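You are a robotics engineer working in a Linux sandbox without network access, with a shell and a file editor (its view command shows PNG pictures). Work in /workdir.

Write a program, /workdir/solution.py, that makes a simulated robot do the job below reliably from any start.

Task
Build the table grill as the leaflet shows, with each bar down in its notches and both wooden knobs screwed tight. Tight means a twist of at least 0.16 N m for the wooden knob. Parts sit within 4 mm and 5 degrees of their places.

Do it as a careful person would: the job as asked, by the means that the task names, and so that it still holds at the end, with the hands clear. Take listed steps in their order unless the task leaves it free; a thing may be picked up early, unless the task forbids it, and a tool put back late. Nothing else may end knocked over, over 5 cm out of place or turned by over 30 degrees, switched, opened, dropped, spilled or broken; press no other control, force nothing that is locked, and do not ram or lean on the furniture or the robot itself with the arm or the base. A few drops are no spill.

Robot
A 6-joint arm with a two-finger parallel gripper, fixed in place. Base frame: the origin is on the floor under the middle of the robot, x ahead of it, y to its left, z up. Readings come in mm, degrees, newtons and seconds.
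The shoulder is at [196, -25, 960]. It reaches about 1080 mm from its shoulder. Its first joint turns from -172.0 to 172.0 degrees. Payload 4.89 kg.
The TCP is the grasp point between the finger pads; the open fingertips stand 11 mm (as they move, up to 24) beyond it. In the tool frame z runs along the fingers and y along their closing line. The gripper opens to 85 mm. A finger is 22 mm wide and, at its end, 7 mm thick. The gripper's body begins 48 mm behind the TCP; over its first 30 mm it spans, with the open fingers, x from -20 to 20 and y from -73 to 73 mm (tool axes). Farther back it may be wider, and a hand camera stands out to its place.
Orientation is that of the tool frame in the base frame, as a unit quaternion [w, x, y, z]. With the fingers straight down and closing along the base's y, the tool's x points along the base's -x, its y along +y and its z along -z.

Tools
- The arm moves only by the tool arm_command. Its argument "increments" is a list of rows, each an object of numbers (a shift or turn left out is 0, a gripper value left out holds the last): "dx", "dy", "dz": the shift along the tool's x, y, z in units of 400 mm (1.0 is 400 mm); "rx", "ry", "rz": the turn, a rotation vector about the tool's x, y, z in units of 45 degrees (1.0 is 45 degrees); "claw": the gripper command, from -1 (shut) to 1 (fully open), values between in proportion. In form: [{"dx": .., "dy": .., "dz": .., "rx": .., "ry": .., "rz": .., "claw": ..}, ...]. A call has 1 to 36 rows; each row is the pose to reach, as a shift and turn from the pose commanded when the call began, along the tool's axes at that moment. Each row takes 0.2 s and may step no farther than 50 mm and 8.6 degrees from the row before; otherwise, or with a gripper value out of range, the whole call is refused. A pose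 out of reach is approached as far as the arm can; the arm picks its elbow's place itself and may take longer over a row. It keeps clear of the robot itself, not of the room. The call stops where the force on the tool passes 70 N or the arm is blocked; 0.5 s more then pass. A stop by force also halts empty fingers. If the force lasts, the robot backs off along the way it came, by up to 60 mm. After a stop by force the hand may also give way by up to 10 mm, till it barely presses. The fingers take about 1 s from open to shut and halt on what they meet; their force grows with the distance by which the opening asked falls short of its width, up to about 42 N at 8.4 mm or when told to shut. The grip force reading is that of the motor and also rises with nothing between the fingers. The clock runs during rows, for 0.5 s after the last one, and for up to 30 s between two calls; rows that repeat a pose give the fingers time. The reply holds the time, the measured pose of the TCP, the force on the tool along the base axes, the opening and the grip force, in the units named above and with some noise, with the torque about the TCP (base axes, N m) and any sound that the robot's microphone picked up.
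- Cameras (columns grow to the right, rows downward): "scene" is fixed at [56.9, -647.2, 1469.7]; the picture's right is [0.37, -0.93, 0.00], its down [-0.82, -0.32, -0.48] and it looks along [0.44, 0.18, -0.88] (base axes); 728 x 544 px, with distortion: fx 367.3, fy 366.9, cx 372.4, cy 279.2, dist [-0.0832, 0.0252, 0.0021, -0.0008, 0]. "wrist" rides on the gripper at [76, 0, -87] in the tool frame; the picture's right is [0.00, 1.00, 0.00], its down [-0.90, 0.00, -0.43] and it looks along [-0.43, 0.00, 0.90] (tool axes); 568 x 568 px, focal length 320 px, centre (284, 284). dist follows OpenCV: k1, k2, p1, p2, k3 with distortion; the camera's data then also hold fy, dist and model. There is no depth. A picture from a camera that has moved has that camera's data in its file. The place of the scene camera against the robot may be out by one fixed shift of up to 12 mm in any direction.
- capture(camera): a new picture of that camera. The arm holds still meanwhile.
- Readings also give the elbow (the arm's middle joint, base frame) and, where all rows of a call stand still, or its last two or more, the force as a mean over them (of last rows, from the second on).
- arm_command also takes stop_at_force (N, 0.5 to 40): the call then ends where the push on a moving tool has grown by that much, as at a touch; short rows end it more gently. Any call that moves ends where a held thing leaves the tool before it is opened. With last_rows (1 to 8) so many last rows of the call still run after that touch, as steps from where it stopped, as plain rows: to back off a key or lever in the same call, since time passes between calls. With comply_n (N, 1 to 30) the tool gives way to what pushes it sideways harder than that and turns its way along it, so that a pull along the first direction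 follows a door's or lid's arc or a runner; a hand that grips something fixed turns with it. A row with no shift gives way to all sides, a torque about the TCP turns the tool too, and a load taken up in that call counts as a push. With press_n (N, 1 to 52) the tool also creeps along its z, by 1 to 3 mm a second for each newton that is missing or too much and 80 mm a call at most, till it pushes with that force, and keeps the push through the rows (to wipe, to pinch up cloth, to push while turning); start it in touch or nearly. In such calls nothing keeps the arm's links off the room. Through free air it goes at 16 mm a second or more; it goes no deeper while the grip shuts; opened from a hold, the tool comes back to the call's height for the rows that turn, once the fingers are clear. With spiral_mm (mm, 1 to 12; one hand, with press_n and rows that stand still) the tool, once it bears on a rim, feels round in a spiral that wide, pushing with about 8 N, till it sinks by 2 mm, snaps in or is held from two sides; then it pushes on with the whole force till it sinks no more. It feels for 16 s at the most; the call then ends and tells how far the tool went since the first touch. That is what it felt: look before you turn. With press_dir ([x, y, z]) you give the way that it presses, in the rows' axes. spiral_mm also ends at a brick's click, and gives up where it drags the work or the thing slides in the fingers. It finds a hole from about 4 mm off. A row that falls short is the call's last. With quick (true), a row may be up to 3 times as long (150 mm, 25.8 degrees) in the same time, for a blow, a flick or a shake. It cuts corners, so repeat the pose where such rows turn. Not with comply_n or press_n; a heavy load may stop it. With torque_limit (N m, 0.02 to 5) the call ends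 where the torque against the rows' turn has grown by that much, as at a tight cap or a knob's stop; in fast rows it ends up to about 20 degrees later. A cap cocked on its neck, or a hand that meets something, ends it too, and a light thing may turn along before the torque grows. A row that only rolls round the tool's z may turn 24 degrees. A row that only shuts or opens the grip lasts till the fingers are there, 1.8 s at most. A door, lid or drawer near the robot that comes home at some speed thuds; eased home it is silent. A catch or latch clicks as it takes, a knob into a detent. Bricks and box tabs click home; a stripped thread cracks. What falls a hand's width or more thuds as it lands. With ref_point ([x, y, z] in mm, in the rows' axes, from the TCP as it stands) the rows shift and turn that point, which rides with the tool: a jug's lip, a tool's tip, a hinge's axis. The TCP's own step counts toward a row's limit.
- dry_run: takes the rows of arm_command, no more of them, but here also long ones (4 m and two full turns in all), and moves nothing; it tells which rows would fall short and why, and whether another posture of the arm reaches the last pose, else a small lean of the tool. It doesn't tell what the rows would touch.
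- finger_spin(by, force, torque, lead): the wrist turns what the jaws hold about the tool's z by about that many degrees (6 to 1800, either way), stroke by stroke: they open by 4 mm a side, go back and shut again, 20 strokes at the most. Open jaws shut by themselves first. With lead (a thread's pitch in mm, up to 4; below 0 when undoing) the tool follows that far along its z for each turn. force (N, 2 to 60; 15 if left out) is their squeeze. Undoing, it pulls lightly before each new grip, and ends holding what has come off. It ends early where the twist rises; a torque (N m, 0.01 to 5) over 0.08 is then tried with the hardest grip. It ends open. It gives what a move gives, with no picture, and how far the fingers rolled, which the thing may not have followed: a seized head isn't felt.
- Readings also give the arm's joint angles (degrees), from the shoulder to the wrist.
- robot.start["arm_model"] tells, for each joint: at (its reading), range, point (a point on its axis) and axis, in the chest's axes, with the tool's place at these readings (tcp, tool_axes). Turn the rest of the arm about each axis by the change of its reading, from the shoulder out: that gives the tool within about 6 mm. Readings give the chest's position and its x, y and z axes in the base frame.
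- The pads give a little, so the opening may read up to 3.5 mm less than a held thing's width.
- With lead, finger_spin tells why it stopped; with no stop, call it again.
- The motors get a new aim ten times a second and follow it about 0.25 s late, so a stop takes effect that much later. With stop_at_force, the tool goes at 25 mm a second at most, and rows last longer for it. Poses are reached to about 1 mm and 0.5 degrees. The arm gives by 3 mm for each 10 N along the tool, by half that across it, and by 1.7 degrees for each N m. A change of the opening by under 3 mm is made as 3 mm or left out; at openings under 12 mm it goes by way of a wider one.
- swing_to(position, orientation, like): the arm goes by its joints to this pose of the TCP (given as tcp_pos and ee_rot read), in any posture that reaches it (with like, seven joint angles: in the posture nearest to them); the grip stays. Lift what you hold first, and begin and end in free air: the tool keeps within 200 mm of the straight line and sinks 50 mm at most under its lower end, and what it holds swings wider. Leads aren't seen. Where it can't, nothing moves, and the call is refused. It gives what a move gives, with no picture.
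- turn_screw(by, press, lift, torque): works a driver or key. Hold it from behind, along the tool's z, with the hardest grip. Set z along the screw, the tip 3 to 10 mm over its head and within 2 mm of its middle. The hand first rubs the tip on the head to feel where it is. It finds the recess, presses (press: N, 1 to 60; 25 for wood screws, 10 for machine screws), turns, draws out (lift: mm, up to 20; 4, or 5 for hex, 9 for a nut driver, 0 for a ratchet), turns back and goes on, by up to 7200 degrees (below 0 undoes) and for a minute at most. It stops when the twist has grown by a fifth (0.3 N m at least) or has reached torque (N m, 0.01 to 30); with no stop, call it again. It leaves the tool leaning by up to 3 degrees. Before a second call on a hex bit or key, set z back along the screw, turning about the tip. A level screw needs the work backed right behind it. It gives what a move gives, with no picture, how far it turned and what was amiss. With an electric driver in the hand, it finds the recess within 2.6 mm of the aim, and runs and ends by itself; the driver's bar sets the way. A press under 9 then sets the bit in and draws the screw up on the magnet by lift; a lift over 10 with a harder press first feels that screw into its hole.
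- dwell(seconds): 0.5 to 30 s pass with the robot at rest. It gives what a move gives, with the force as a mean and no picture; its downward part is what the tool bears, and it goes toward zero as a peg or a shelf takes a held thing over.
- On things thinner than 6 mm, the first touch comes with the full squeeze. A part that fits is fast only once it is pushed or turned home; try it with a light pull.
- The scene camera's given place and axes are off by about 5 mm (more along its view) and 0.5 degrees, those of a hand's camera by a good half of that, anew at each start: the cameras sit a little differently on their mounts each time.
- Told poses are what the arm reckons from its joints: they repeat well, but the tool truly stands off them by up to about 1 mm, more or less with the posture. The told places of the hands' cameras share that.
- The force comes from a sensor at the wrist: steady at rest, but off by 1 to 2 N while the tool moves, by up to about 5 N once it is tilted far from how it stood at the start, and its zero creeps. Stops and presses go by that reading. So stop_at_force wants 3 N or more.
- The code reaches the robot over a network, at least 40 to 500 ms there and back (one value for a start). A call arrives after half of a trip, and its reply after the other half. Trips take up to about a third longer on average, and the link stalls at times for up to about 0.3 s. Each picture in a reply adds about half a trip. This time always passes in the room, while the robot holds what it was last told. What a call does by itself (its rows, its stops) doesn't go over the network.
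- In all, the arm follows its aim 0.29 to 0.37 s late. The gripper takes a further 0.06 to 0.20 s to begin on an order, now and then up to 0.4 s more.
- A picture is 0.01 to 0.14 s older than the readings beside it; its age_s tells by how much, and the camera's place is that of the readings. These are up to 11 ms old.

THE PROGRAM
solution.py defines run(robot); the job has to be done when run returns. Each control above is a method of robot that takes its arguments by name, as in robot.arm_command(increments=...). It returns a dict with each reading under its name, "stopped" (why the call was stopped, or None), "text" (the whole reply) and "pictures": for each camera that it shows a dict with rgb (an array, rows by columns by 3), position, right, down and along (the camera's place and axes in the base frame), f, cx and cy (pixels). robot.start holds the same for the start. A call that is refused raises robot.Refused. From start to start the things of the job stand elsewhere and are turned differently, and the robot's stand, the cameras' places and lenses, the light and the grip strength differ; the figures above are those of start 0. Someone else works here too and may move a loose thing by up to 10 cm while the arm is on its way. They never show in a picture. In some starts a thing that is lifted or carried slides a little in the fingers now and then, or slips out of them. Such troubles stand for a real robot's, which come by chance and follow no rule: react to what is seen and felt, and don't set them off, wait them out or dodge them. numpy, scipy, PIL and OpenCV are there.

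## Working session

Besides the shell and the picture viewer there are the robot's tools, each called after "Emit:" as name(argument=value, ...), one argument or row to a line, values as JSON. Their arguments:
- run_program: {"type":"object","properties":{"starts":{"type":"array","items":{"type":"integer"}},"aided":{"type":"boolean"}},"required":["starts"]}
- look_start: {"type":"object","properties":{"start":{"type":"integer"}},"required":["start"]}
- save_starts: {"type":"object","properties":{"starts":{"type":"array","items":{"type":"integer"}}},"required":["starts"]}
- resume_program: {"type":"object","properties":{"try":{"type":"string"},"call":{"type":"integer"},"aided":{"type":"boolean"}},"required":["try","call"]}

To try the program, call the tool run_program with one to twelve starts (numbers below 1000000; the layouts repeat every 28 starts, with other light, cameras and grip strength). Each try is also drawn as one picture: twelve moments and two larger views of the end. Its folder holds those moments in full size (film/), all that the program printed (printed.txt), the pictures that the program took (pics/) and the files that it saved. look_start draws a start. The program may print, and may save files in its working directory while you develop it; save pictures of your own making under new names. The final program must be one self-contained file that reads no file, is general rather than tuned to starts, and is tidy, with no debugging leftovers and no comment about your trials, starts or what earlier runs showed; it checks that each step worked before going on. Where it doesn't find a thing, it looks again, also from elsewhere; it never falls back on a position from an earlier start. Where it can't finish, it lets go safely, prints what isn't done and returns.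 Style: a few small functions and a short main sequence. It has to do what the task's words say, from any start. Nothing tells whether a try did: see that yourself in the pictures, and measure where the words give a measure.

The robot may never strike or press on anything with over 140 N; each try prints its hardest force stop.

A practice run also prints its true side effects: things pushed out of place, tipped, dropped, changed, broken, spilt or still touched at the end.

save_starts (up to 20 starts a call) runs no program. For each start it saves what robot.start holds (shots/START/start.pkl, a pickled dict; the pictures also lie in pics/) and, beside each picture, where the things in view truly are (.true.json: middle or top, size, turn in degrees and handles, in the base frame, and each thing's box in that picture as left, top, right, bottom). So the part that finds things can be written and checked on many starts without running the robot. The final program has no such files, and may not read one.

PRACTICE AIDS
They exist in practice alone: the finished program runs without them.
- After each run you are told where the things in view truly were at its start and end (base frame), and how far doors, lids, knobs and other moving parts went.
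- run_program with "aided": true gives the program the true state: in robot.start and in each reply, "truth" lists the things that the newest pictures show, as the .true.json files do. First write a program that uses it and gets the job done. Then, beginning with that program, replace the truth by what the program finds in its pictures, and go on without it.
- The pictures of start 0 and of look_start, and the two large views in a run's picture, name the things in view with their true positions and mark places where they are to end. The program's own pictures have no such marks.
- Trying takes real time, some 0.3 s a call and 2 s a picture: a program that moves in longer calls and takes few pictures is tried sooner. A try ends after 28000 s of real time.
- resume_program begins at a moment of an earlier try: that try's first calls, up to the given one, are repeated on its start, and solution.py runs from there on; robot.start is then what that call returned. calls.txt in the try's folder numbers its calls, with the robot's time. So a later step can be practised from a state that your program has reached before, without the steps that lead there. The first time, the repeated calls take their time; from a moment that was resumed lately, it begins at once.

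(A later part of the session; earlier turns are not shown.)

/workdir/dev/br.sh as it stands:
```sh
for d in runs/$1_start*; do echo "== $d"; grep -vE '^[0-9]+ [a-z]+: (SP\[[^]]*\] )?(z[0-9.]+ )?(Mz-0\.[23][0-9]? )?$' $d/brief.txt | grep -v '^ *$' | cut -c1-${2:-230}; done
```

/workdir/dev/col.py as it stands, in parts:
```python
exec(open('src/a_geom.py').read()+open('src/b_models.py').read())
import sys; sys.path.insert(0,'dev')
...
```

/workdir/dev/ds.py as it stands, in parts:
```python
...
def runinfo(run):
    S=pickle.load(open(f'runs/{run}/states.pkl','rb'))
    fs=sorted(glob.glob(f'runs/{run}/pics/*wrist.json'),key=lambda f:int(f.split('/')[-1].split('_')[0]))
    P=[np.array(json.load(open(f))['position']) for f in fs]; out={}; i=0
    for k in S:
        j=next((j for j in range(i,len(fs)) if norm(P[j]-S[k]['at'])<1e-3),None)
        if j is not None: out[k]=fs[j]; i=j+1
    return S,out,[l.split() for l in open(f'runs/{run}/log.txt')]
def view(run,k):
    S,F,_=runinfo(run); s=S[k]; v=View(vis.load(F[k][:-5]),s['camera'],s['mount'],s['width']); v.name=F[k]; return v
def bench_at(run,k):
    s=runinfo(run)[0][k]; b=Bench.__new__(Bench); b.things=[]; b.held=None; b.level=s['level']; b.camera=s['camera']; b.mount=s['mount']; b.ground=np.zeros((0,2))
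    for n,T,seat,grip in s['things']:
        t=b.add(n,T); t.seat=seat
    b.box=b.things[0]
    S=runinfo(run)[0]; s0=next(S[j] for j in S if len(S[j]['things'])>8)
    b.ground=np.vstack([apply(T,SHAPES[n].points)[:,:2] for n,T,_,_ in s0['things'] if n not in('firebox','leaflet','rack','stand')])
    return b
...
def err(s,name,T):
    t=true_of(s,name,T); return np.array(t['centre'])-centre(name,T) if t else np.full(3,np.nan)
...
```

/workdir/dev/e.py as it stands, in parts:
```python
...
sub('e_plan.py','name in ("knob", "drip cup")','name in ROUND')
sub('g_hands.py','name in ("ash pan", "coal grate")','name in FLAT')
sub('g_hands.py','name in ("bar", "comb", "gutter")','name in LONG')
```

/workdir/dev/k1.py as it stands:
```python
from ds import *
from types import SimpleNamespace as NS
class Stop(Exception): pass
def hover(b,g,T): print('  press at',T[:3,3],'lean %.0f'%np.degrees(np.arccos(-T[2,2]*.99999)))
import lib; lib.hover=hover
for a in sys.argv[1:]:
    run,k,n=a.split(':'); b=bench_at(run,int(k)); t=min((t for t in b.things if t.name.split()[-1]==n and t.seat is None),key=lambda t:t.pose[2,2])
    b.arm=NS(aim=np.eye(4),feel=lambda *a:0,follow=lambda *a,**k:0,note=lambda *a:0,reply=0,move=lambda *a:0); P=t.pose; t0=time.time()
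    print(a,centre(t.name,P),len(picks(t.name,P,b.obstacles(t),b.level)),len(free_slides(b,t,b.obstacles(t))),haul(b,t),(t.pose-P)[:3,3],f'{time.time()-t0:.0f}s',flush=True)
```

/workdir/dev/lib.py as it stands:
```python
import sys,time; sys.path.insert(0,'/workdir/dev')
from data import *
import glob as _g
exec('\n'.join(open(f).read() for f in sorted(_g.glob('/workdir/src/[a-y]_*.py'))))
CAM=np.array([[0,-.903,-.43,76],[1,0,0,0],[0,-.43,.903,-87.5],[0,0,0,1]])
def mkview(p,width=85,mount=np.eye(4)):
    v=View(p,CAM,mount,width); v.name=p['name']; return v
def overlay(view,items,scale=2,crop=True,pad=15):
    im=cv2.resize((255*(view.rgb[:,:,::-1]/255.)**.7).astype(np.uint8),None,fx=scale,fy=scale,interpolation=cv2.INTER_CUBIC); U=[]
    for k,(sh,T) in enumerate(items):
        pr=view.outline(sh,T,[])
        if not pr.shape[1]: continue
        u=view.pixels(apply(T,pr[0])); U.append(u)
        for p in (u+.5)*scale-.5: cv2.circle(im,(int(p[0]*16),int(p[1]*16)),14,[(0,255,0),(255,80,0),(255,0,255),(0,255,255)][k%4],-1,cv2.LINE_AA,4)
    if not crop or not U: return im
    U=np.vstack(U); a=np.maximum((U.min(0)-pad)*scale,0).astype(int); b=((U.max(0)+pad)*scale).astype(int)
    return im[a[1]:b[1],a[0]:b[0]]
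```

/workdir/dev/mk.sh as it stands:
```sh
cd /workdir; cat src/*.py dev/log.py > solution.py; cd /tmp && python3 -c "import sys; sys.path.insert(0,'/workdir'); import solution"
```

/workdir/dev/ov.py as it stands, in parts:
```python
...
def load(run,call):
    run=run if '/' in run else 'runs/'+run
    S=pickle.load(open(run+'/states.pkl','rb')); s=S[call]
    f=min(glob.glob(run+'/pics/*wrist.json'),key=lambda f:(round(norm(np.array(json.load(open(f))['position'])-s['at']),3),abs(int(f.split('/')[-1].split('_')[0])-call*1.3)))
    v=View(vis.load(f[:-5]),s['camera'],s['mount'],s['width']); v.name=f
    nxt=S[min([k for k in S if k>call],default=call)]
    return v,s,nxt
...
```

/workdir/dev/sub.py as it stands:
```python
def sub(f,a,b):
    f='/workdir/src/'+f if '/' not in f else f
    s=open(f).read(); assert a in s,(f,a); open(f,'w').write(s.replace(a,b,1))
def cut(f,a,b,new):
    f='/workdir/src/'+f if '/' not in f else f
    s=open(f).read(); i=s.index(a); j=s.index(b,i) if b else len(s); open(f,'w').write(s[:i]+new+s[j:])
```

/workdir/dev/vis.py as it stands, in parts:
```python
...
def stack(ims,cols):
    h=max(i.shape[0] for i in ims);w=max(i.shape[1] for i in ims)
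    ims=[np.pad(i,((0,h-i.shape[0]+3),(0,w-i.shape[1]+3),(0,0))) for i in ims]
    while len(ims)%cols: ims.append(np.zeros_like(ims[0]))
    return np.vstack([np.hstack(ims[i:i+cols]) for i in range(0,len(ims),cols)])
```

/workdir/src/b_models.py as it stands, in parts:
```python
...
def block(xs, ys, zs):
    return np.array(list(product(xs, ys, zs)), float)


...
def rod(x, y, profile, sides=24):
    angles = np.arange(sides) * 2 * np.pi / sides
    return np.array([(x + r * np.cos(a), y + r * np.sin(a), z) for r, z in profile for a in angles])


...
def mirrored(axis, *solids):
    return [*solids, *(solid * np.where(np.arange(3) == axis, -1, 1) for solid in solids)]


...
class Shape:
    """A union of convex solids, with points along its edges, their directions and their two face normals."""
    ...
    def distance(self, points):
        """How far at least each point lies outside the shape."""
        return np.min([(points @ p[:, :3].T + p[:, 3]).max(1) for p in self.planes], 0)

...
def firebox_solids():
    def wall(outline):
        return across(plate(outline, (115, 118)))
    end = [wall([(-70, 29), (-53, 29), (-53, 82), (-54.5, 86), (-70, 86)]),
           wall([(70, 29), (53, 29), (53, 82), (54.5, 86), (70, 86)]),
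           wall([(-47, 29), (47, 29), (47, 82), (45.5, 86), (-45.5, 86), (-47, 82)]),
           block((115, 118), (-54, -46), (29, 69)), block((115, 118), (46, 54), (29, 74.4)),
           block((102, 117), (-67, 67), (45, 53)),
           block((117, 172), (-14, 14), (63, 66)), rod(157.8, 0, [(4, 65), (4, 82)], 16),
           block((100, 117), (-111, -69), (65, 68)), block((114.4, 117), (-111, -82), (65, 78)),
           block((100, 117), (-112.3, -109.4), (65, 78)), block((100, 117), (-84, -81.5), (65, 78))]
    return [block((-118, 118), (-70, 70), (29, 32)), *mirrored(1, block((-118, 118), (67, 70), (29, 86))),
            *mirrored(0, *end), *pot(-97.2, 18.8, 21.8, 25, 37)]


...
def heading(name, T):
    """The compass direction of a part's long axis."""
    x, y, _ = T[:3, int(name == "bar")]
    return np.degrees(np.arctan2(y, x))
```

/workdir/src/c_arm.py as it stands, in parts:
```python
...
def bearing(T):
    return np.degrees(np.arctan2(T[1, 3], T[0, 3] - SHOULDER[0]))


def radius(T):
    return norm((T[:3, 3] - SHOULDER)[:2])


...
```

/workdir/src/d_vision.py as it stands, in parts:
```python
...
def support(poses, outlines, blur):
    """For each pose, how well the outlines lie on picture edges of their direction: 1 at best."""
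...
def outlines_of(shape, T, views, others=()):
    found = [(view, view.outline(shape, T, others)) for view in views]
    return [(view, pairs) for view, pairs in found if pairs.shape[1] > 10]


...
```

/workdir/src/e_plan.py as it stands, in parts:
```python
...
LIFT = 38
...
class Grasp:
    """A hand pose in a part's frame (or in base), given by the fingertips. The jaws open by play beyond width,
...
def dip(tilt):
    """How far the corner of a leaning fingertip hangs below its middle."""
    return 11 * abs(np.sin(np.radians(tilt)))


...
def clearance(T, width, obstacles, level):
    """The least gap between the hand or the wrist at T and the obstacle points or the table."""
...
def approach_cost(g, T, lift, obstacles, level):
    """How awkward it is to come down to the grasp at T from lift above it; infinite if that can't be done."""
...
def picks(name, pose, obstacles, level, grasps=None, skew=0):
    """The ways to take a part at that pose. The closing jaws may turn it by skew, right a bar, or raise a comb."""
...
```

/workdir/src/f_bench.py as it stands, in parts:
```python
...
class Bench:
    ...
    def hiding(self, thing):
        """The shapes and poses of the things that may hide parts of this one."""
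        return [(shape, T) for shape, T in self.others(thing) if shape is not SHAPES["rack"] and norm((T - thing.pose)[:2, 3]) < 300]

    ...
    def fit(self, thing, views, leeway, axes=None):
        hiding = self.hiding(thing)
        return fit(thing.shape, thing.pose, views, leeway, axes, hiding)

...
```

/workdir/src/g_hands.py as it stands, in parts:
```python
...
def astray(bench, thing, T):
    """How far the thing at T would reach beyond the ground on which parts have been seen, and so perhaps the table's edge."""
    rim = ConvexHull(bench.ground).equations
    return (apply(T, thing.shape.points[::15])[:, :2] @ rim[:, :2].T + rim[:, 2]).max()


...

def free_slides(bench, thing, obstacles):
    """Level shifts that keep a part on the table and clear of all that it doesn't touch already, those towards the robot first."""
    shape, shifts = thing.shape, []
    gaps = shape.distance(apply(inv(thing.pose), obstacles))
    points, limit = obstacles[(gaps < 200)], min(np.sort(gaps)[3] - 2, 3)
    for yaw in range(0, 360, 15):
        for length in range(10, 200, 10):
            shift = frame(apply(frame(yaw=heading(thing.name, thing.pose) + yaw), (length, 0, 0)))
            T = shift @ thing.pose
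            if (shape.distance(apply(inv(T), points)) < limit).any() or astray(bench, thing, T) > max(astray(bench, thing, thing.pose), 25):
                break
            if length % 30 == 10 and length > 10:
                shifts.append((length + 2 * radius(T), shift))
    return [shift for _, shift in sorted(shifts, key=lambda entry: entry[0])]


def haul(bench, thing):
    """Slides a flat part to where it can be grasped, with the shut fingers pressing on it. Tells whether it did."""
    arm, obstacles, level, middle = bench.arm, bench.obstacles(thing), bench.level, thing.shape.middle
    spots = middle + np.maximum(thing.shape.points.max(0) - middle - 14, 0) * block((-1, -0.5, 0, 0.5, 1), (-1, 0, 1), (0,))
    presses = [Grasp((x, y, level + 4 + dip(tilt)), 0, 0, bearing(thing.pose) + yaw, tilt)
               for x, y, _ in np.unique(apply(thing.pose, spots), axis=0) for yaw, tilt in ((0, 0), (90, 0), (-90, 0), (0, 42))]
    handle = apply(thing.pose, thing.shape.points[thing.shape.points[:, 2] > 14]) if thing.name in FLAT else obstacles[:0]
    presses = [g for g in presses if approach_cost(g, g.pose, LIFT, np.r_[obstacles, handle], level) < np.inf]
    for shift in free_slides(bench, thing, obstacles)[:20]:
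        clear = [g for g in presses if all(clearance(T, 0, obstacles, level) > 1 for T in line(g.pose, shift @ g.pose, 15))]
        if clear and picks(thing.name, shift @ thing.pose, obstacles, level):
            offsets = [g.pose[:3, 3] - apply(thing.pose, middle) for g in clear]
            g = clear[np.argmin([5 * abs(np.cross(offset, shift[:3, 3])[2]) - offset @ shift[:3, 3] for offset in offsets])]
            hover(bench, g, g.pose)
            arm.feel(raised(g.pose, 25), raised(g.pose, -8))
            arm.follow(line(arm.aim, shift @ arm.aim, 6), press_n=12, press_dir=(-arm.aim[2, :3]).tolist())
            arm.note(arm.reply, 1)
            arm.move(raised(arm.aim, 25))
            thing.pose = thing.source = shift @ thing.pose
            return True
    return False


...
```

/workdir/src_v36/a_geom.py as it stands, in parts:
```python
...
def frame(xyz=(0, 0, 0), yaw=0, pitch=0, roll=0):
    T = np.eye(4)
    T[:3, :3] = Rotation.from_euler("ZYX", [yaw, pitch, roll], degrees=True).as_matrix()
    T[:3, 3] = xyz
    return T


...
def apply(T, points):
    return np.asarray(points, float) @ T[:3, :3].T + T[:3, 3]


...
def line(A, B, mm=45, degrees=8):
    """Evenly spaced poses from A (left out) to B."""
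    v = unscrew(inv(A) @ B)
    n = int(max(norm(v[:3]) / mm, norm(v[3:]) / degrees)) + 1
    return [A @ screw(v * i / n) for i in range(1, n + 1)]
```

```bash
cd /workdir && export OMP_NUM_THREADS=1 OPENBLAS_NUM_THREADS=1 && python3 - <<'E'
import sys; sys.path.insert(0,'dev')
from sub import *
cut('g_hands.py','def free_slides(','            hover(bench, g, g.pose)','''def free_slides(bench, thing, obstacles):
    """Level shifts that keep a part on the table and press it into nothing: short ones first, and those that bring it in reach."""
    def touches(T):
        return (thing.shape.distance(apply(inv(T), near)) < 2.5).sum()

    near, shifts = obstacles[obstacles[:, 2] < bench.level + 35], []
    allowed, rim = 1.3 * touches(thing.pose) + 2, max(astray(bench, thing, thing.pose), 25)
    for yaw in range(0, 360, 15):
        for length in range(10, 200, 10):
            shift = frame(apply(frame(yaw=heading(thing.name, thing.pose) + yaw), (length, 0, 0)))
            if touches(T := shift @ thing.pose) > allowed or astray(bench, thing, T) > rim:
                break
            if length in range(40, 200, 30):
                shifts.append((length + 2 * max(radius(T), 960), shift))
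    return [shift for _, shift in sorted(shifts, key=lambda entry: entry[0])]


def haul(bench, thing):
    """Slides a flat part to where it can be grasped, with the shut fingers pressing on it. Tells whether it did."""
    arm, obstacles, level, shape = bench.arm, bench.obstacles(thing), bench.level, thing.shape
    spots = shape.middle + np.maximum(np.ptp(shape.points, axis=0) / 2 - 14, 0) * block((-1, -0.5, 0, 0.5, 1), (-1, 0, 1), (0,))
    presses = [Grasp((x, y, level + 4 + dip(tilt)), 0, 0, bearing(thing.pose) + yaw, tilt)
               for x, y, _ in np.unique(apply(thing.pose, spots), axis=0) for yaw, tilt in ((0, 0), (90, 0), (-90, 0), (0, 42))]
    standing = apply(thing.pose, shape.points)
    standing = np.r_[obstacles, standing[standing[:, 2] > level + 14]]
    costs = {g: cost for g in presses if (cost := approach_cost(g, g.pose, LIFT, standing, level)) < np.inf}
    for shift in free_slides(bench, thing, obstacles)[:20]:
        clear = [g for g in costs if all(clearance(T, 0, obstacles, level) > 1 for T in line(g.pose, shift @ g.pose, 15))]
        if clear and picks(thing.name, shift @ thing.pose, obstacles, level):
            way = shift[:2, 3] / norm(shift[:2, 3])
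            ahead, beside = np.array([way, way[::-1] * (-1, 1)]) @ np.transpose([g.spot[:2] - apply(thing.pose, shape.middle)[:2] for g in clear])
            g = clear[np.argmin(5 * abs(beside) - ahead / 2 + [costs[g] for g in clear])]
''')
E
timeout 300 python3 dev/k1.py 036_start7:181:comb 036_start5:94:comb 032_start14:145:grate; cat dev/sim.py | head -60
```

```text
036_start7:181:comb [800.8 150.8 752.6] 0 74 False [0. 0. 0.] 35s
  press at [655.9 317.5 777.5] lean 0
036_start5:94:comb [666.5 262.5 755. ] 0 77 True [22.4 33.1  0. ] 24s
  press at [920.8 567.5 779.2] lean 42
032_start14:145:grate [993.8 614.7 761.4] 0 56 True [-135.7  -84.7    0. ] 3s
# geometry-only run through the whole job for each layout
from p1 import *
def job(s):
    th,B=layout(s); t0=time.time(); b=Bench.__new__(Bench); b.things=[]; b.held=None; b.level=750
    for n,T in th: b.add(n,T)
    b.box=next(t for t in b.things if t.name=='firebox')
    b.ground=np.vstack([apply(T,SHAPES[n].points)[:,:2] for n,T in th if n not in('firebox','leaflet','rack','stand')])
    out=f'{s}:'; L=lambda T:'%.0f'%np.degrees(np.arccos(-T[2,2]*.99999))
    if not in_reach(outward(b.box.pose,1)):
        g=nearer_place(b); out+=' NODRAG' if g is None else ' drag%.0f'%norm((g-b.box.pose)[:2,3]); b.box.pose=b.box.pose if g is None else g
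    for name,seat in STEPS:
        if len(sys.argv)>2 and name.split()[-1] not in sys.argv[2].split(',') :
            th=sorted(b.loose(name),key=lambda t:norm((t.pose-b.box.pose)[:2,3]))
            if th: th[0].seat=seat
            continue
        for _ in range(3):
            way=None
            for t in in_order(b,name):
                obs=b.obstacles(t); goals=ways_to_seat(name,b.box.pose,seat,obs,750)
                starts=fresh_picks(b,t,obs); direct=best_way(starts,goals)
                way=direct or detour(b,t,goals)
                if way: break
                out+=f' [{name} goals {len(goals)}]'
            if not way: out+=f' FAIL {name}'; break
            g,a,z=way
            if direct:
                if g.cost>=40 or max(int(L(a)),int(L(z)))>25: out+=f' {name.split()[-1][:3]}{L(a)}>{L(z)}'+(f'C{g.cost:.0f}' if g.cost>=40 else '')
                t.seat=seat; break
            out+=f' ({name.split()[-1][:3]} {L(a)}>{L(z)} w{g.width})'; t.pose=z@inv(g.pose)
        if name=='knob' and not ways('knob',[b.box.pose@raised(seat,8)],b.obstacles(t),750,GRASPS['knob'][:2]): out+=' NOSPIN'
    return out+f' t={time.time()-t0:.0f}'
if __name__=='__main__':
    from multiprocessing import Pool
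    for r in Pool(2).imap(job,eval(sys.argv[1])): print(r,flush=True)
```

```bash
cd /workdir && export OMP_NUM_THREADS=1 OPENBLAS_NUM_THREADS=1 && cat > dev/f1.py <<'E'
from ds import *
ims=[]
ft=Shape([rod(x,y,[(6,0),(6,29)],12) for x in (-100,100) for y in (-54,54)],2)
for run in ('036_start22','032_start2'):
    S=runinfo(run)[0]; s1=next(S[k] for k in S if S[k]['box'] is not None); ks=[k for k in S if S[k]['box'] is None]+[k for k in S if S[k]['box'] is not None][:1]
    for k in (ks[2],ks[5]):
        v=view(run,k); v.pose=v.told@s1['mount']; ims.append(overlay(v,[(ft,s1['box'])],2,pad=12)[:200])
cv2.imwrite('dev/t.png',vis.stack(ims,2))
E
python3 dev/f1.py
```

```text
(no output)
```

View /workdir/dev/t.png

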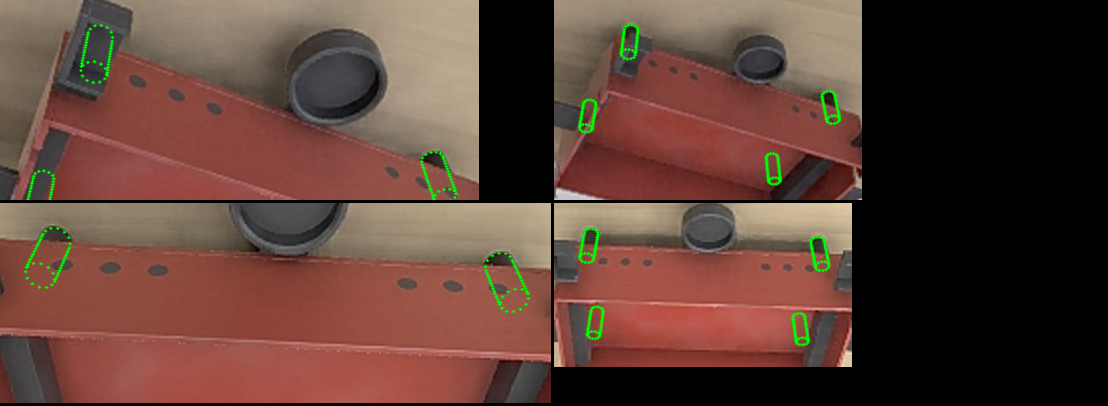

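```bash
cd /workdir && export OMP_NUM_THREADS=1 OPENBLAS_NUM_THREADS=1 && python3 - <<'E'
import sys; sys.path.insert(0,'dev')
from sub import *
sub('b_models.py','''           block((100, 117), (-84, -81.5), (65, 78))]''' if 0 else '''block((100, 117), (-84, -81.5), (65, 78))]''','''block((100, 117), (-84, -81.5), (65, 78)),
           *mirrored(1, rod(100, 54, [(6.5, 0), (6.5, 30)], 12))]''')
cut('g_hands.py','def free_slides(','def haul(','''def free_slides(bench, thing):
    """Level shifts that keep a part on the table, run it into nothing and leave its middle in the open.
    Short ones come first, and those that bring it well in reach."""
    def sunk(T):
        return sum((shape.distance(apply(inv(P) @ T, thing.shape.skin[::2])) < -1).sum() for shape, P in others)

    others, shifts = [(shape, P) for shape, P in bench.others(thing) if norm((P - thing.pose)[:2, 3]) < 450], []
    allowed, rim, taken = sunk(thing.pose) + 2, max(astray(bench, thing, thing.pose), 25), bench.obstacles(thing)[:, :2]
    for yaw in range(0, 360, 15):
        for length in range(10, 200, 10):
            shift = frame(apply(frame(yaw=heading(thing.name, thing.pose) + yaw), (length, 0, 0)))
            if sunk(T := shift @ thing.pose) > allowed or astray(bench, thing, T) > rim:
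                break
            if length in range(40, 200, 30) and norm(taken - apply(T, thing.shape.middle)[:2], axis=1).min() > 22:
                shifts.append((length + 2 * max(radius(T), 960), shift))
    return [shift for _, shift in sorted(shifts, key=lambda entry: entry[0])]


''')
sub('g_hands.py','free_slides(bench, thing, obstacles)[:20]','free_slides(bench, thing)[:30]')
sub('/workdir/dev/k1.py','free_slides(b,t,b.obstacles(t))','free_slides(b,t)')
E
timeout 300 python3 dev/k1.py 036_start7:181:comb 036_start5:94:comb 032_start14:145:grate
```

```text
  press at [800.8 150.8 778.1] lean 0
036_start7:181:comb [800.8 150.8 752.6] 0 12 True [ -1.5 100.    0. ] 11s
  press at [655.9 317.5 777.5] lean 0
036_start5:94:comb [666.5 262.5 755. ] 0 18 True [13.1 37.8  0. ] 7s
  press at [920.8 567.5 779.2] lean 42
032_start14:145:grate [993.8 614.7 761.4] 0 56 True [-135.7  -84.7    0. ] 2s
```

```bash
cd /workdir && sh dev/mk.sh && cat dev/inject.py >> solution.py && echo "_inject({'gutter':[(70,68,0)],'comb':[(2,10,24)],'bar':[(5,25,70)]},5,9)" >> solution.py
```

```text
(no output)
```

Emit:
run_program(
  starts=[0,5,12],
  aided=true,
)

```text
start 0: the program ran to its end; ended at 731 s after 198 calls; force stops 0; side effects: none; picture: runs/037_start0/film.png
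truly, at the start (base frame, mm): grill firebox middle [802.0, -349.0, 793.0], turned -122.0 degrees; ash pan middle [959.0, -25.0, 759.0], turned -107.0 degrees; coal grate middle [1116.0, -149.0, 760.0], turned 52.0 degrees; notched comb middle [638.0, -214.0, 781.0], turned -142.0 degrees; notched comb middle [662.0, -244.0, 781.0], turned -142.0 degrees; grill bar middle [654.0, -610.0, 791.0], turned -135.0 degrees; grill bar middle [627.0, -637.0, 791.0], turned -135.0 degrees; grill bar middle [601.0, -664.0, 791.0], turned -135.0 degrees; grill bar middle [574.0, -691.0, 791.0], turned -135.0 degrees; grill bar middle [547.0, -718.0, 791.0], turned -135.0 degrees; grill bar middle [520.0, -745.0, 791.0], turned -135.0 degrees; drip cup middle [506.0, -425.0, 765.0], turned -46.0 degrees; fat gutter middle [399.0, -425.0, 759.0], turned -139.0 degrees; wooden knob middle [501.0, -311.0, 766.0], turned 128.0 degrees; wooden knob middle [417.0, -604.0, 766.0], turned -41.0 degrees
truly, at the end (base frame, mm): grill firebox middle [802.0, -349.0, 793.0], turned -122.0 degrees; ash pan middle [959.0, -25.0, 759.0], turned -107.0 degrees; coal grate middle [1116.0, -149.0, 760.0], turned 52.0 degrees; notched comb middle [638.0, -214.0, 781.0], turned -142.0 degrees; notched comb middle [523.0, -616.0, 805.0], turned 45.0 degrees; grill bar middle [654.0, -610.0, 791.0], turned -135.0 degrees; grill bar middle [627.0, -637.0, 791.0], turned -135.0 degrees; grill bar middle [601.0, -664.0, 791.0], turned -135.0 degrees; grill bar middle [574.0, -691.0, 791.0], turned -135.0 degrees; grill bar middle [547.0, -718.0, 791.0], turned -135.0 degrees; grill bar middle [520.0, -745.0, 791.0], turned -135.0 degrees; fat gutter middle [739.0, -310.0, 827.0], turned -122.0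 degrees; wooden knob middle [417.0, -604.0, 766.0], turned -41.0 degrees; bar rack middle [587.0, -678.0, 775.0], turned -135.0 degrees; comb stand middle [650.0, -229.0, 758.0], turned -142.0 degrees
Setback: dropped on purpose
Setback: dropped on purpose
Setback: the jaws missed the comb
Setback: the comb didn't come up
Setback: the comb didn't come up
Setback: the comb didn't come up
Setback: the comb didn't come up
Not built in: comb, comb, bar

start 5: the program ran to its end; ended at 724 s after 183 calls; force stops 0; side effects: none; picture: runs/037_start5/film.png
truly, at the start (base frame, mm): grill firebox middle [789.0, 195.0, 793.0], turned -91.0 degrees; ash pan middle [704.0, 575.0, 759.0], turned 78.0 degrees; coal grate middle [896.0, 568.0, 760.0], turned -75.0 degrees; notched comb middle [597.0, 247.0, 781.0], turned -77.0 degrees; notched comb middle [634.0, 255.0, 781.0], turned -77.0 degrees; grill bar middle [908.0, -69.0, 791.0], turned -93.0 degrees; grill bar middle [906.0, -107.0, 791.0], turned -93.0 degrees; grill bar middle [904.0, -145.0, 791.0], turned -93.0 degrees; grill bar middle [902.0, -183.0, 791.0], turned -93.0 degrees; grill bar middle [900.0, -221.0, 791.0], turned -93.0 degrees; grill bar middle [899.0, -259.0, 791.0], turned -93.0 degrees; drip cup middle [926.0, 99.0, 765.0], turned 86.0 degrees; fat gutter middle [629.0, -63.0, 759.0], turned -108.0 degrees; wooden knob middle [596.0, -244.0, 766.0], turned 130.0 degrees; wooden knob middle [680.0, -219.0, 766.0], turned 161.0 degrees
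truly, at the end (base frame, mm): grill firebox middle [796.0, 195.0, 793.0], turned -93.0 degrees; ash pan middle [704.0, 575.0, 759.0], turned 78.0 degrees; coal grate middle [896.0, 568.0, 760.0], turned -75.0 degrees; notched comb middle [592.0, 246.0, 781.0], turned -80.0 degrees; notched comb middle [813.0, -158.0, 805.0], turned 87.0 degrees; grill bar middle [908.0, -69.0, 791.0], turned -93.0 degrees; grill bar middle [906.0, -107.0, 791.0], turned -93.0 degrees; grill bar middle [904.0, -145.0, 791.0], turned -93.0 degrees; grill bar middle [902.0, -183.0, 791.0], turned -93.0 degrees; grill bar middle [900.0, -221.0, 791.0], turned -93.0 degrees; grill bar middle [899.0, -259.0, 791.0], turned -93.0 degrees; drip cup middle [926.0, 99.0, 765.0], turned 86.0 degrees; fat gutter middle [725.0, 199.0, 827.0], turned -93.0 degrees; wooden knob middle [596.0, -244.0, 766.0], turned 130.0 degrees; wooden knob middle [680.0, -219.0, 766.0], turned 161.0 degrees; bar rack middle [903.0, -164.0, 775.0], turned -93.0 degrees
Setback: dropped on purpose
Setback: dropped on purpose
Setback: the comb didn't come up
Setback: the comb didn't come up
Setback: the comb didn't come up
Setback: the comb didn't come up
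Setback: the comb didn't come up
Not built in: comb, comb, bar

start 12: the program ran to its end; ended at 714 s after 191 calls; force stops 1, the hardest at 70 N; side effects: none; picture: runs/037_start12/film.png
truly, at the start (base frame, mm): grill firebox middle [715.0, 209.0, 793.0], turned -87.0 degrees; ash pan middle [603.0, 598.0, 759.0], turned 102.0 degrees; coal grate middle [864.0, 537.0, 760.0], turned 157.0 degrees; notched comb middle [522.0, 154.0, 781.0], turned -87.0 degrees; notched comb middle [560.0, 155.0, 781.0], turned -87.0 degrees; grill bar middle [840.0, -72.0, 791.0], turned -94.0 degrees; grill bar middle [837.0, -110.0, 791.0], turned -94.0 degrees; grill bar middle [834.0, -148.0, 791.0], turned -94.0 degrees; grill bar middle [831.0, -186.0, 791.0], turned -94.0 degrees; grill bar middle [829.0, -224.0, 791.0], turned -94.0 degrees; grill bar middle [826.0, -262.0, 791.0], turned -94.0 degrees; drip cup middle [863.0, 119.0, 765.0], turned 139.0 degrees; fat gutter middle [527.0, -126.0, 759.0], turned -83.0 degrees; wooden knob middle [683.0, -105.0, 766.0], turned -37.0 degrees; wooden knob middle [654.0, -226.0, 766.0], turned -126.0 degrees; comb stand middle [541.0, 154.0, 758.0], turned -87.0 degrees
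truly, at the end (base frame, mm): grill firebox middle [724.0, 208.0, 793.0], turned -86.0 degrees; ash pan middle [603.0, 598.0, 759.0], turned 102.0 degrees; coal grate middle [864.0, 537.0, 760.0], turned 157.0 degrees; notched comb middle [522.0, 153.0, 781.0], turned -87.0 degrees; notched comb middle [742.0, -158.0, 805.0], turned 85.0 degrees; grill bar middle [840.0, -72.0, 791.0], turned -94.0 degrees; grill bar middle [837.0, -110.0, 791.0], turned -94.0 degrees; grill bar middle [834.0, -148.0, 791.0], turned -94.0 degrees; grill bar middle [831.0, -186.0, 791.0], turned -94.0 degrees; grill bar middle [829.0, -224.0, 791.0], turned -94.0 degrees; grill bar middle [826.0, -262.0, 791.0], turned -94.0 degrees; drip cup middle [863.0, 119.0, 765.0], turned 139.0 degrees; fat gutter middle [653.0, 204.0, 827.0], turned 94.0 degrees; wooden knob middle [683.0, -105.0, 766.0], turned -37.0 degrees; wooden knob middle [654.0, -226.0, 766.0], turned -126.0 degrees; bar rack middle [833.0, -167.0, 775.0], turned -94.0 degrees
Setback: dropped on purpose
Setback: dropped on purpose
Setback: the comb didn't come up
Setback: the comb didn't come up
Setback: the comb didn't come up
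Setback: the comb didn't come up
Setback: the comb didn't come up
Not built in: comb, comb, bar
```

```bash
cd /workdir && sh dev/br.sh 037 300; grep -A14 "grasp.*w4 " runs/037_start5/log.txt | sed -n 1,28p | cut -c1-140; grep -B2 -A3 "passed 70\|70 N" runs/037_start12/log.txt | cut -c1-150 | head
```

```text
== runs/037_start0
SURVEY 
28 gutter: DROPPED !!43 dropped on purpose 
43 gutter: TUM[0.7,1.,-0.3],tilt0/1 z68.1 
67 comb: DROPPED !!82 dropped on purpose 
82 comb: TUM[0.6,0.8,0.3],tilt90/93 DETOUR HAUL 
95 comb: TUM[1.1,0.8,0.4],tilt90/91 DETOUR COST119 !!109 the jaws missed the comb 
109 comb: TUM[1.1,1.2,0.6],tilt90/91 DETOUR HAUL 
124 comb: TUM[1.4,1.3,0.8],tilt90/89 DETOUR COST119 SETDOWN z55.1 
145 comb: TUM[1.6,1.1,0.4],tilt90/91 COST40 !!158 the comb didn't come up 
158 comb: TUM[1.6,1.1,0.4],tilt90/92 COST40 !!171 the comb didn't come up 
171 comb: TUM[1.7,1.,0.4],tilt90/92 COST40 !!184 the comb didn't come up 
184 comb: TUM[1.5,1.,0.6],tilt90/91 COST40 !!197 the comb didn't come up 
END 198 t731 cpu369
== runs/037_start12
SURVEY 
28 gutter: DROPPED !!43 dropped on purpose 
43 gutter: TUM[0.7,-1.,-1.2],tilt0/2 SP[-2.7,1.8,-2.2] SITS78/85 T(1,0,-2;3) SP[-1.6,-5.1,-6.0] z65.5 
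75 comb: [86 in row 3: the force on the tool passe 586,157,810] DROPPED !!90 dropped on purpose 
90 comb: TUM[0.5,-1.1,1.1],tilt90/89 DETOUR HAUL 
103 comb: TUM[0.9,-1.6,1.],tilt90/90 DETOUR COST100 SETDOWN z54.5 
125 comb: TUM[0.8,-0.7,0.5],tilt90/91 COST40 !!138 the comb didn't come up 
138 comb: TUM[0.7,-0.7,0.4],tilt90/90 COST40 !!151 the comb didn't come up 
151 comb: TUM[0.9,-0.8,0.4],tilt90/90 COST40 !!164 the comb didn't come up 
164 comb: TUM[0.8,-0.7,0.2],tilt90/91 COST40 !!177 the comb didn't come up 
177 comb: TUM[0.7,-0.8,0.4],tilt90/90 COST40 !!190 the comb didn't come up 
END 191 t714 cpu287
== runs/037_start5
SURVEY 
28 gutter: DROPPED !!43 dropped on purpose 
43 gutter: TUM[0.2,-0.4,0.3],tilt0/1 z67.4 
66 comb: DROPPED !!81 dropped on purpose 
81 comb: TUM[0.4,-0.5,-0.1],tilt90/93 DETOUR HAUL 
95 comb: TUM[0.8,-0.5,-0.1],tilt90/92 DETOUR COST119 SETDOWN z56.1 
117 comb: TUM[0.1,-0.2,0.6],tilt90/88 COST40 !!130 the comb didn't come up 
130 comb: TUM[-0.,-0.3,0.7],tilt90/89 COST40 !!143 the comb didn't come up 
143 comb: TUM[0.,-0.3,0.6],tilt90/88 COST40 !!156 the comb didn't come up 
156 comb: TUM[0.,-0.1,0.7],tilt90/89 COST40 !!169 the comb didn't come up 
169 comb: TUM[-0.,-0.3,0.6],tilt90/88 COST40 !!182 the comb didn't come up 
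END 183 t724 cpu315
124  418   grasp 27 w4 lean 59 slant 58 q6 71
124  418 take comb  
127  455   fit comb 1 4 0.52 [ 0.3  0.4  0.3 -0.  -0.   0.6]  true[-0.1 -0.6  0.3] tilt90
127  455   fit comb 4 4 0.58 [ 0.   0.1  0.2 -0.  -0.   0. ]  true[ 0.1 -0.2  0.4] tilt90
128  460     arm_co stop_a=5 [ 787.8 -161.3  834. ] F [-3.4 -0.7  1.1] Mz 0.01 w 14.4 
129  461     arm_co [ 787.8 -161.3  834.1] F [-3.9 -0.6  1.4] Mz 0.0 w 0.0 
130  464 !! MISHAP take the comb didn't come up
130  464 build_in comb 
137  481 tumbled true[-0.,-0.3,0.7],tilt90/89 cpu21
137  481 sight comb True true[-0.  -0.3  0.7] tilt90 cpu21
137  481   grasp 27 w4 lean 59 slant 59 q6 71
137  481 take comb  
140  518   fit comb 1 4 0.57 [-0.3  0.1  0.6 -0.  -0.   0.3]  true[ 0.2 -0.4  0.1] tilt90
140  518   fit comb 4 4 0.60 [ 0.   0.   0.2 -0.  -0.   0. ]  true[-0.  -0.3  0.5] tilt90
141  523     arm_co stop_a=5 [ 788.  -161.4  833.1] F [-3.2 -0.8  1.4] Mz 0.02 w 14.1 
142  525     arm_co [ 788.  -161.5  833.2] F [-3.4 -0.3  1.3] Mz -0.05 w 0.0 
143  527 !! MISHAP take the comb didn't come up
143  527 build_in comb 
150  545 tumbled true[0.,-0.3,0.6],tilt90/88 cpu23
150  545 sight comb True true[ 0.  -0.3  0.6] tilt90 cpu23
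150  545   grasp 27 w4 lean 59 slant 58 q6 71
150  545 take comb  
153  583   fit comb 1 4 0.52 [-0.3  0.1  0.6 -0.  -0.   0.5]  true[ 0.3 -0.4  0. ] tilt90
153  583   fit comb 4 4 0.59 [-0.   0.   0.2 -0.  -0.   0.1]  true[ 0.  -0.3  0.5] tilt90
154  588     arm_co stop_a=5 [ 787.9 -161.5  833.4] F [-3.9 -0.6  1.6] Mz -0.01 w 14.1 
155  590     arm_co [ 787.9 -161.5  833.5] F [-4.  -0.7  1.6] Mz 0.01 w 0.0 
156  592 !! MISHAP take the comb didn't come up
156  592 build_in comb 
```

```bash
cd /workdir && sed -n 12,42p runs/037_start12/log.txt | cut -c1-150; grep "in hand" runs/037_start*/log.txt
```

```text
 43  115 build_in gutter 
 50  132 tumbled true[0.7,-1.,-1.2],tilt0/2 cpu17
 50  132 sight gutter True true[ 0.7 -1.  -1.2] tilt0 cpu17
 50  132   grasp 0 w22 lean 1 slant -1 q6 52
 50  132 take gutter  
 53  165   fit gutter 1 4 0.91 [ 0.3  1.   0.1  0.  -0.   0.1]  true[ 0.3 -2.  -1.2] tilt0
 53  165   fit gutter 4 4 0.79 [ 0.3  0.1 -0.5  0.   0.   0. ]  true[ 0.4 -1.1 -0.6] tilt0
 54  170     arm_co stop_a=5 [ 512.6 -127.1  778.1] F [ 0.  -0.1  0.1] Mz 0.01 w 28.8 
 55  171     arm_co [ 512.6 -127.1  778.2] F [ 0.2 -0.2  0.6] Mz -0.02 w 22.0 
 56  174 put 
 60  182   in hand true [ 0.5 -0.2  0.4] 0
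 60  182   fit gutter 1 0.5 0.85 [-0.6 -0.2  0.4 -0.3  0.6 -0.2] hand true[-0.  -0.7  0.2] tilt1
 60  182   fit gutter 1 0.1993484733246735 0.84 [-0.3 -0.3 -2.9  0.2  0.4 -0.2] hand true[-0.1 -0.4 -0.2] tilt1
 60  182   fit firebox 1 4 0.62 [ 0.3  2.9  0.1  0.   0.  -0. ]  true[-0.2 -4.3  0.3] tilt0
 61  187     arm_co stop_a=4 [643.7 211.2 851.5] F [-0.2  0.4  0.7] Mz 0.02 w 22.0 row 18: the force on the tool
 62  204     arm_co press_=7 spiral=4 [640.9 213.2 849.2] F [-0.1 -2.2  4.4] Mz 0.01 w 22.0  uch: [-2.7, 1.8, -2.2]
 63  204   fit gutter 1 1 0.78 [-1.2 -0.3 -2.   2.1  1.3  0.1]  true[-0.5  3.4  7.9] tilt3
 63  204   fit gutter 1 1 0.85 [ 0.1  1.2  1.3  1.8 -0.   0.1]  true[ 0.3 -1.7  1.2] tilt3
 67  209   in hand true [ 0.9 -0.3 -2.1] 3
 67  209   fit gutter 1 0.5 0.83 [-0.6 -0.  -0.8  0.2 -0.8 -0.2] hand true[ 0.3 -1.3  1.4] tilt3
 67  209   fit gutter 1 0.2061383675674097 0.85 [-0.2 -0.1 -5.3  0.1 -2.4 -0.1] hand true[ 0.3 -1.1 -0. ] tilt3
 67  209   fit firebox 1 4 0.69 [-1.  -2.1 -0.2  0.   0.  -0.5]  true[-0.2 -3.2  0.5] tilt0
 68  214     arm_co stop_a=4 [643.2 210.3 849.1] F [-0.5  0.5  1. ] Mz 0.03 w 22.0 row 19: the force on the tool
 69  230     arm_co press_=7 spiral=4 [641.2 204.9 842.9] F [0.4 0.6 1. ] Mz 0.03 w 22.0 row 3: it sank and bears agai ch: [-1.6, -5.1, -6.0]
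 69  230   let go at z 65.5
 70  232     arm_co [638.3 204.7 843.1] F [-1.2  0.6 -0.3] Mz 0.01 w 29.1 
 72  233 inspect gutter
 75  239   fit firebox 2 4 0.65 [-0.7 -3.   0.2  0.   0.  -0. ]  true[ 0.5 -1.3  0.3] tilt0
 75  239   fit gutter 2 0.7 0.86 [-0.4  0.5 -0.6  0.3 -1.5 -0. ]  true[ 0.3 -1.   0.5] tilt0
 75  239   fit gutter 2 5 0.84 [-0.3  0.4 -1.4  0.4 -2.5 -0.1]  true[ 0.2 -0.8  1.4] tilt0
 75  239 build_in comb 
runs/037_start0/log.txt: 60  181   in hand true [ 2.2  0.2 -0.8] 0
runs/037_start12/log.txt: 60  182   in hand true [ 0.5 -0.2  0.4] 0
runs/037_start12/log.txt: 67  209   in hand true [ 0.9 -0.3 -2.1] 3
runs/037_start5/log.txt: 59  192   in hand true [ 1.5  0.1 -0.3] 0
```

```bash
cd /workdir && export OMP_NUM_THREADS=1 OPENBLAS_NUM_THREADS=1 && cat > dev/b1.py <<'E'
from ds import *
np.set_printoptions(precision=1)
R=[]
for run in sys.argv[2:]:
    S,F,log=runinfo(run); k1=next(k for k in S if S[k]['box'] is not None)
    b0=np.nanmedian([err(S[k],n,T) for k in list(S)[14:22] for n,T,seat,g in S[k]['things'] if n in('bar','comb','drip cup','ash pan') and seat is None and g is None],0)
    def E(s,T):
        t=next((t for t in s['truth'] if 'firebox' in t['name']),None)
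        return (np.array(t['centre'])-apply(T,(0,-24.5,43))-b0)[:2]@T[:2,:2] if t else np.full(2,np.nan)
    for k,s in S.items():
        h=next((t for t in s['things'] if t[3] is not None),None)
        if h is None or k not in F: continue
        b=bench_at(run,k); v=view(run,k)
        for t,(n,T,seat,g) in zip(b.things,s['things']):
            if g is not None: t.pose=v.tcp@g
        if norm((v.tcp-b.box.pose)[:2,3])>220 or v.tcp[2,3]>s['level']+190: continue
        P0=b.box.pose; P1,e1=b.fit(b.box,[v],(.3,.3,.3,0,0,.1)); P2,e2=b.fit(b.box,[v],(4,4,.3,0,0,1.5))
        R.append((run,k,h[0],E(s,P0),E(s,P1),E(s,P2),e1,e2,support(P0[None],outlines_of(b.box.shape,P0,[v],b.hiding(b.box)),0)[0]))
pickle.dump(R,open(sys.argv[1],'wb'))
E
python3 dev/b1.py /tmp/r1.pkl 032_start1 032_start14 032_start16 032_start2 037_start12 037_start0 037_start5 & python3 dev/b1.py /tmp/r2.pkl 032_start26 032_start7 024_start12 024_start6 024_start5 024_start22 024_start0; wait; python3 - <<'E'
import pickle,numpy as np
np.set_printoptions(precision=1,suppress=True)
R=pickle.load(open('/tmp/r1.pkl','rb'))+pickle.load(open('/tmp/r2.pkl','rb')); R=[r for r in R if np.isfinite(r[3]).all()]
for n in sorted({r[2] for r in R}):
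    Q=[r for r in R if r[2]==n]; print(n,len(Q),*[np.sqrt(np.mean([r[i]**2 for r in Q],0)) for i in (3,4,5)])
for r in R:
    if max(abs(r[3]).max(),abs(r[5]).max())>1.7: print(r[0][4:],*r[1:6],'%.2f %.2f %.2f'%(r[8],r[6],r[7]))
E
```

```text
ash pan 11 [0.5 0.5] [0.5 0.5] [0.5 0.5]
bar 53 [0.4 0.4] [0.4 0.5] [0.5 0.5]
coal grate 9 [0.5 0.6] [0.6 0.5] [0.7 0.5]
comb 17 [0.5 0.5] [0.6 0.5] [0.6 0.6]
drip cup 10 [0.5 0.5] [0.5 0.6] [0.6 0.6]
gutter 10 [1.8 1.1] [1.9 0.7] [1.9 0.6]
knob 22 [0.5 0.4] [0.5 0.4] [0.6 0.5]
start12 60 gutter [ 0.1 -0.5] [-0.1 -0.8] [ 3.  -0.9] 0.58 0.62 0.63
start12 63 gutter [ 3.9 -2. ] [ 4.5 -1.4] [ 4.8 -0.7] 0.16 0.38 0.51
start12 67 gutter [ 3.9 -2. ] [ 3.5 -0.8] [ 0.1 -0.7] 0.25 0.61 0.71
start26 436 bar [-0.1 -0.3] [ 0.1 -0.5] [ 2.1 -0.4] 0.76 0.83 0.84
```

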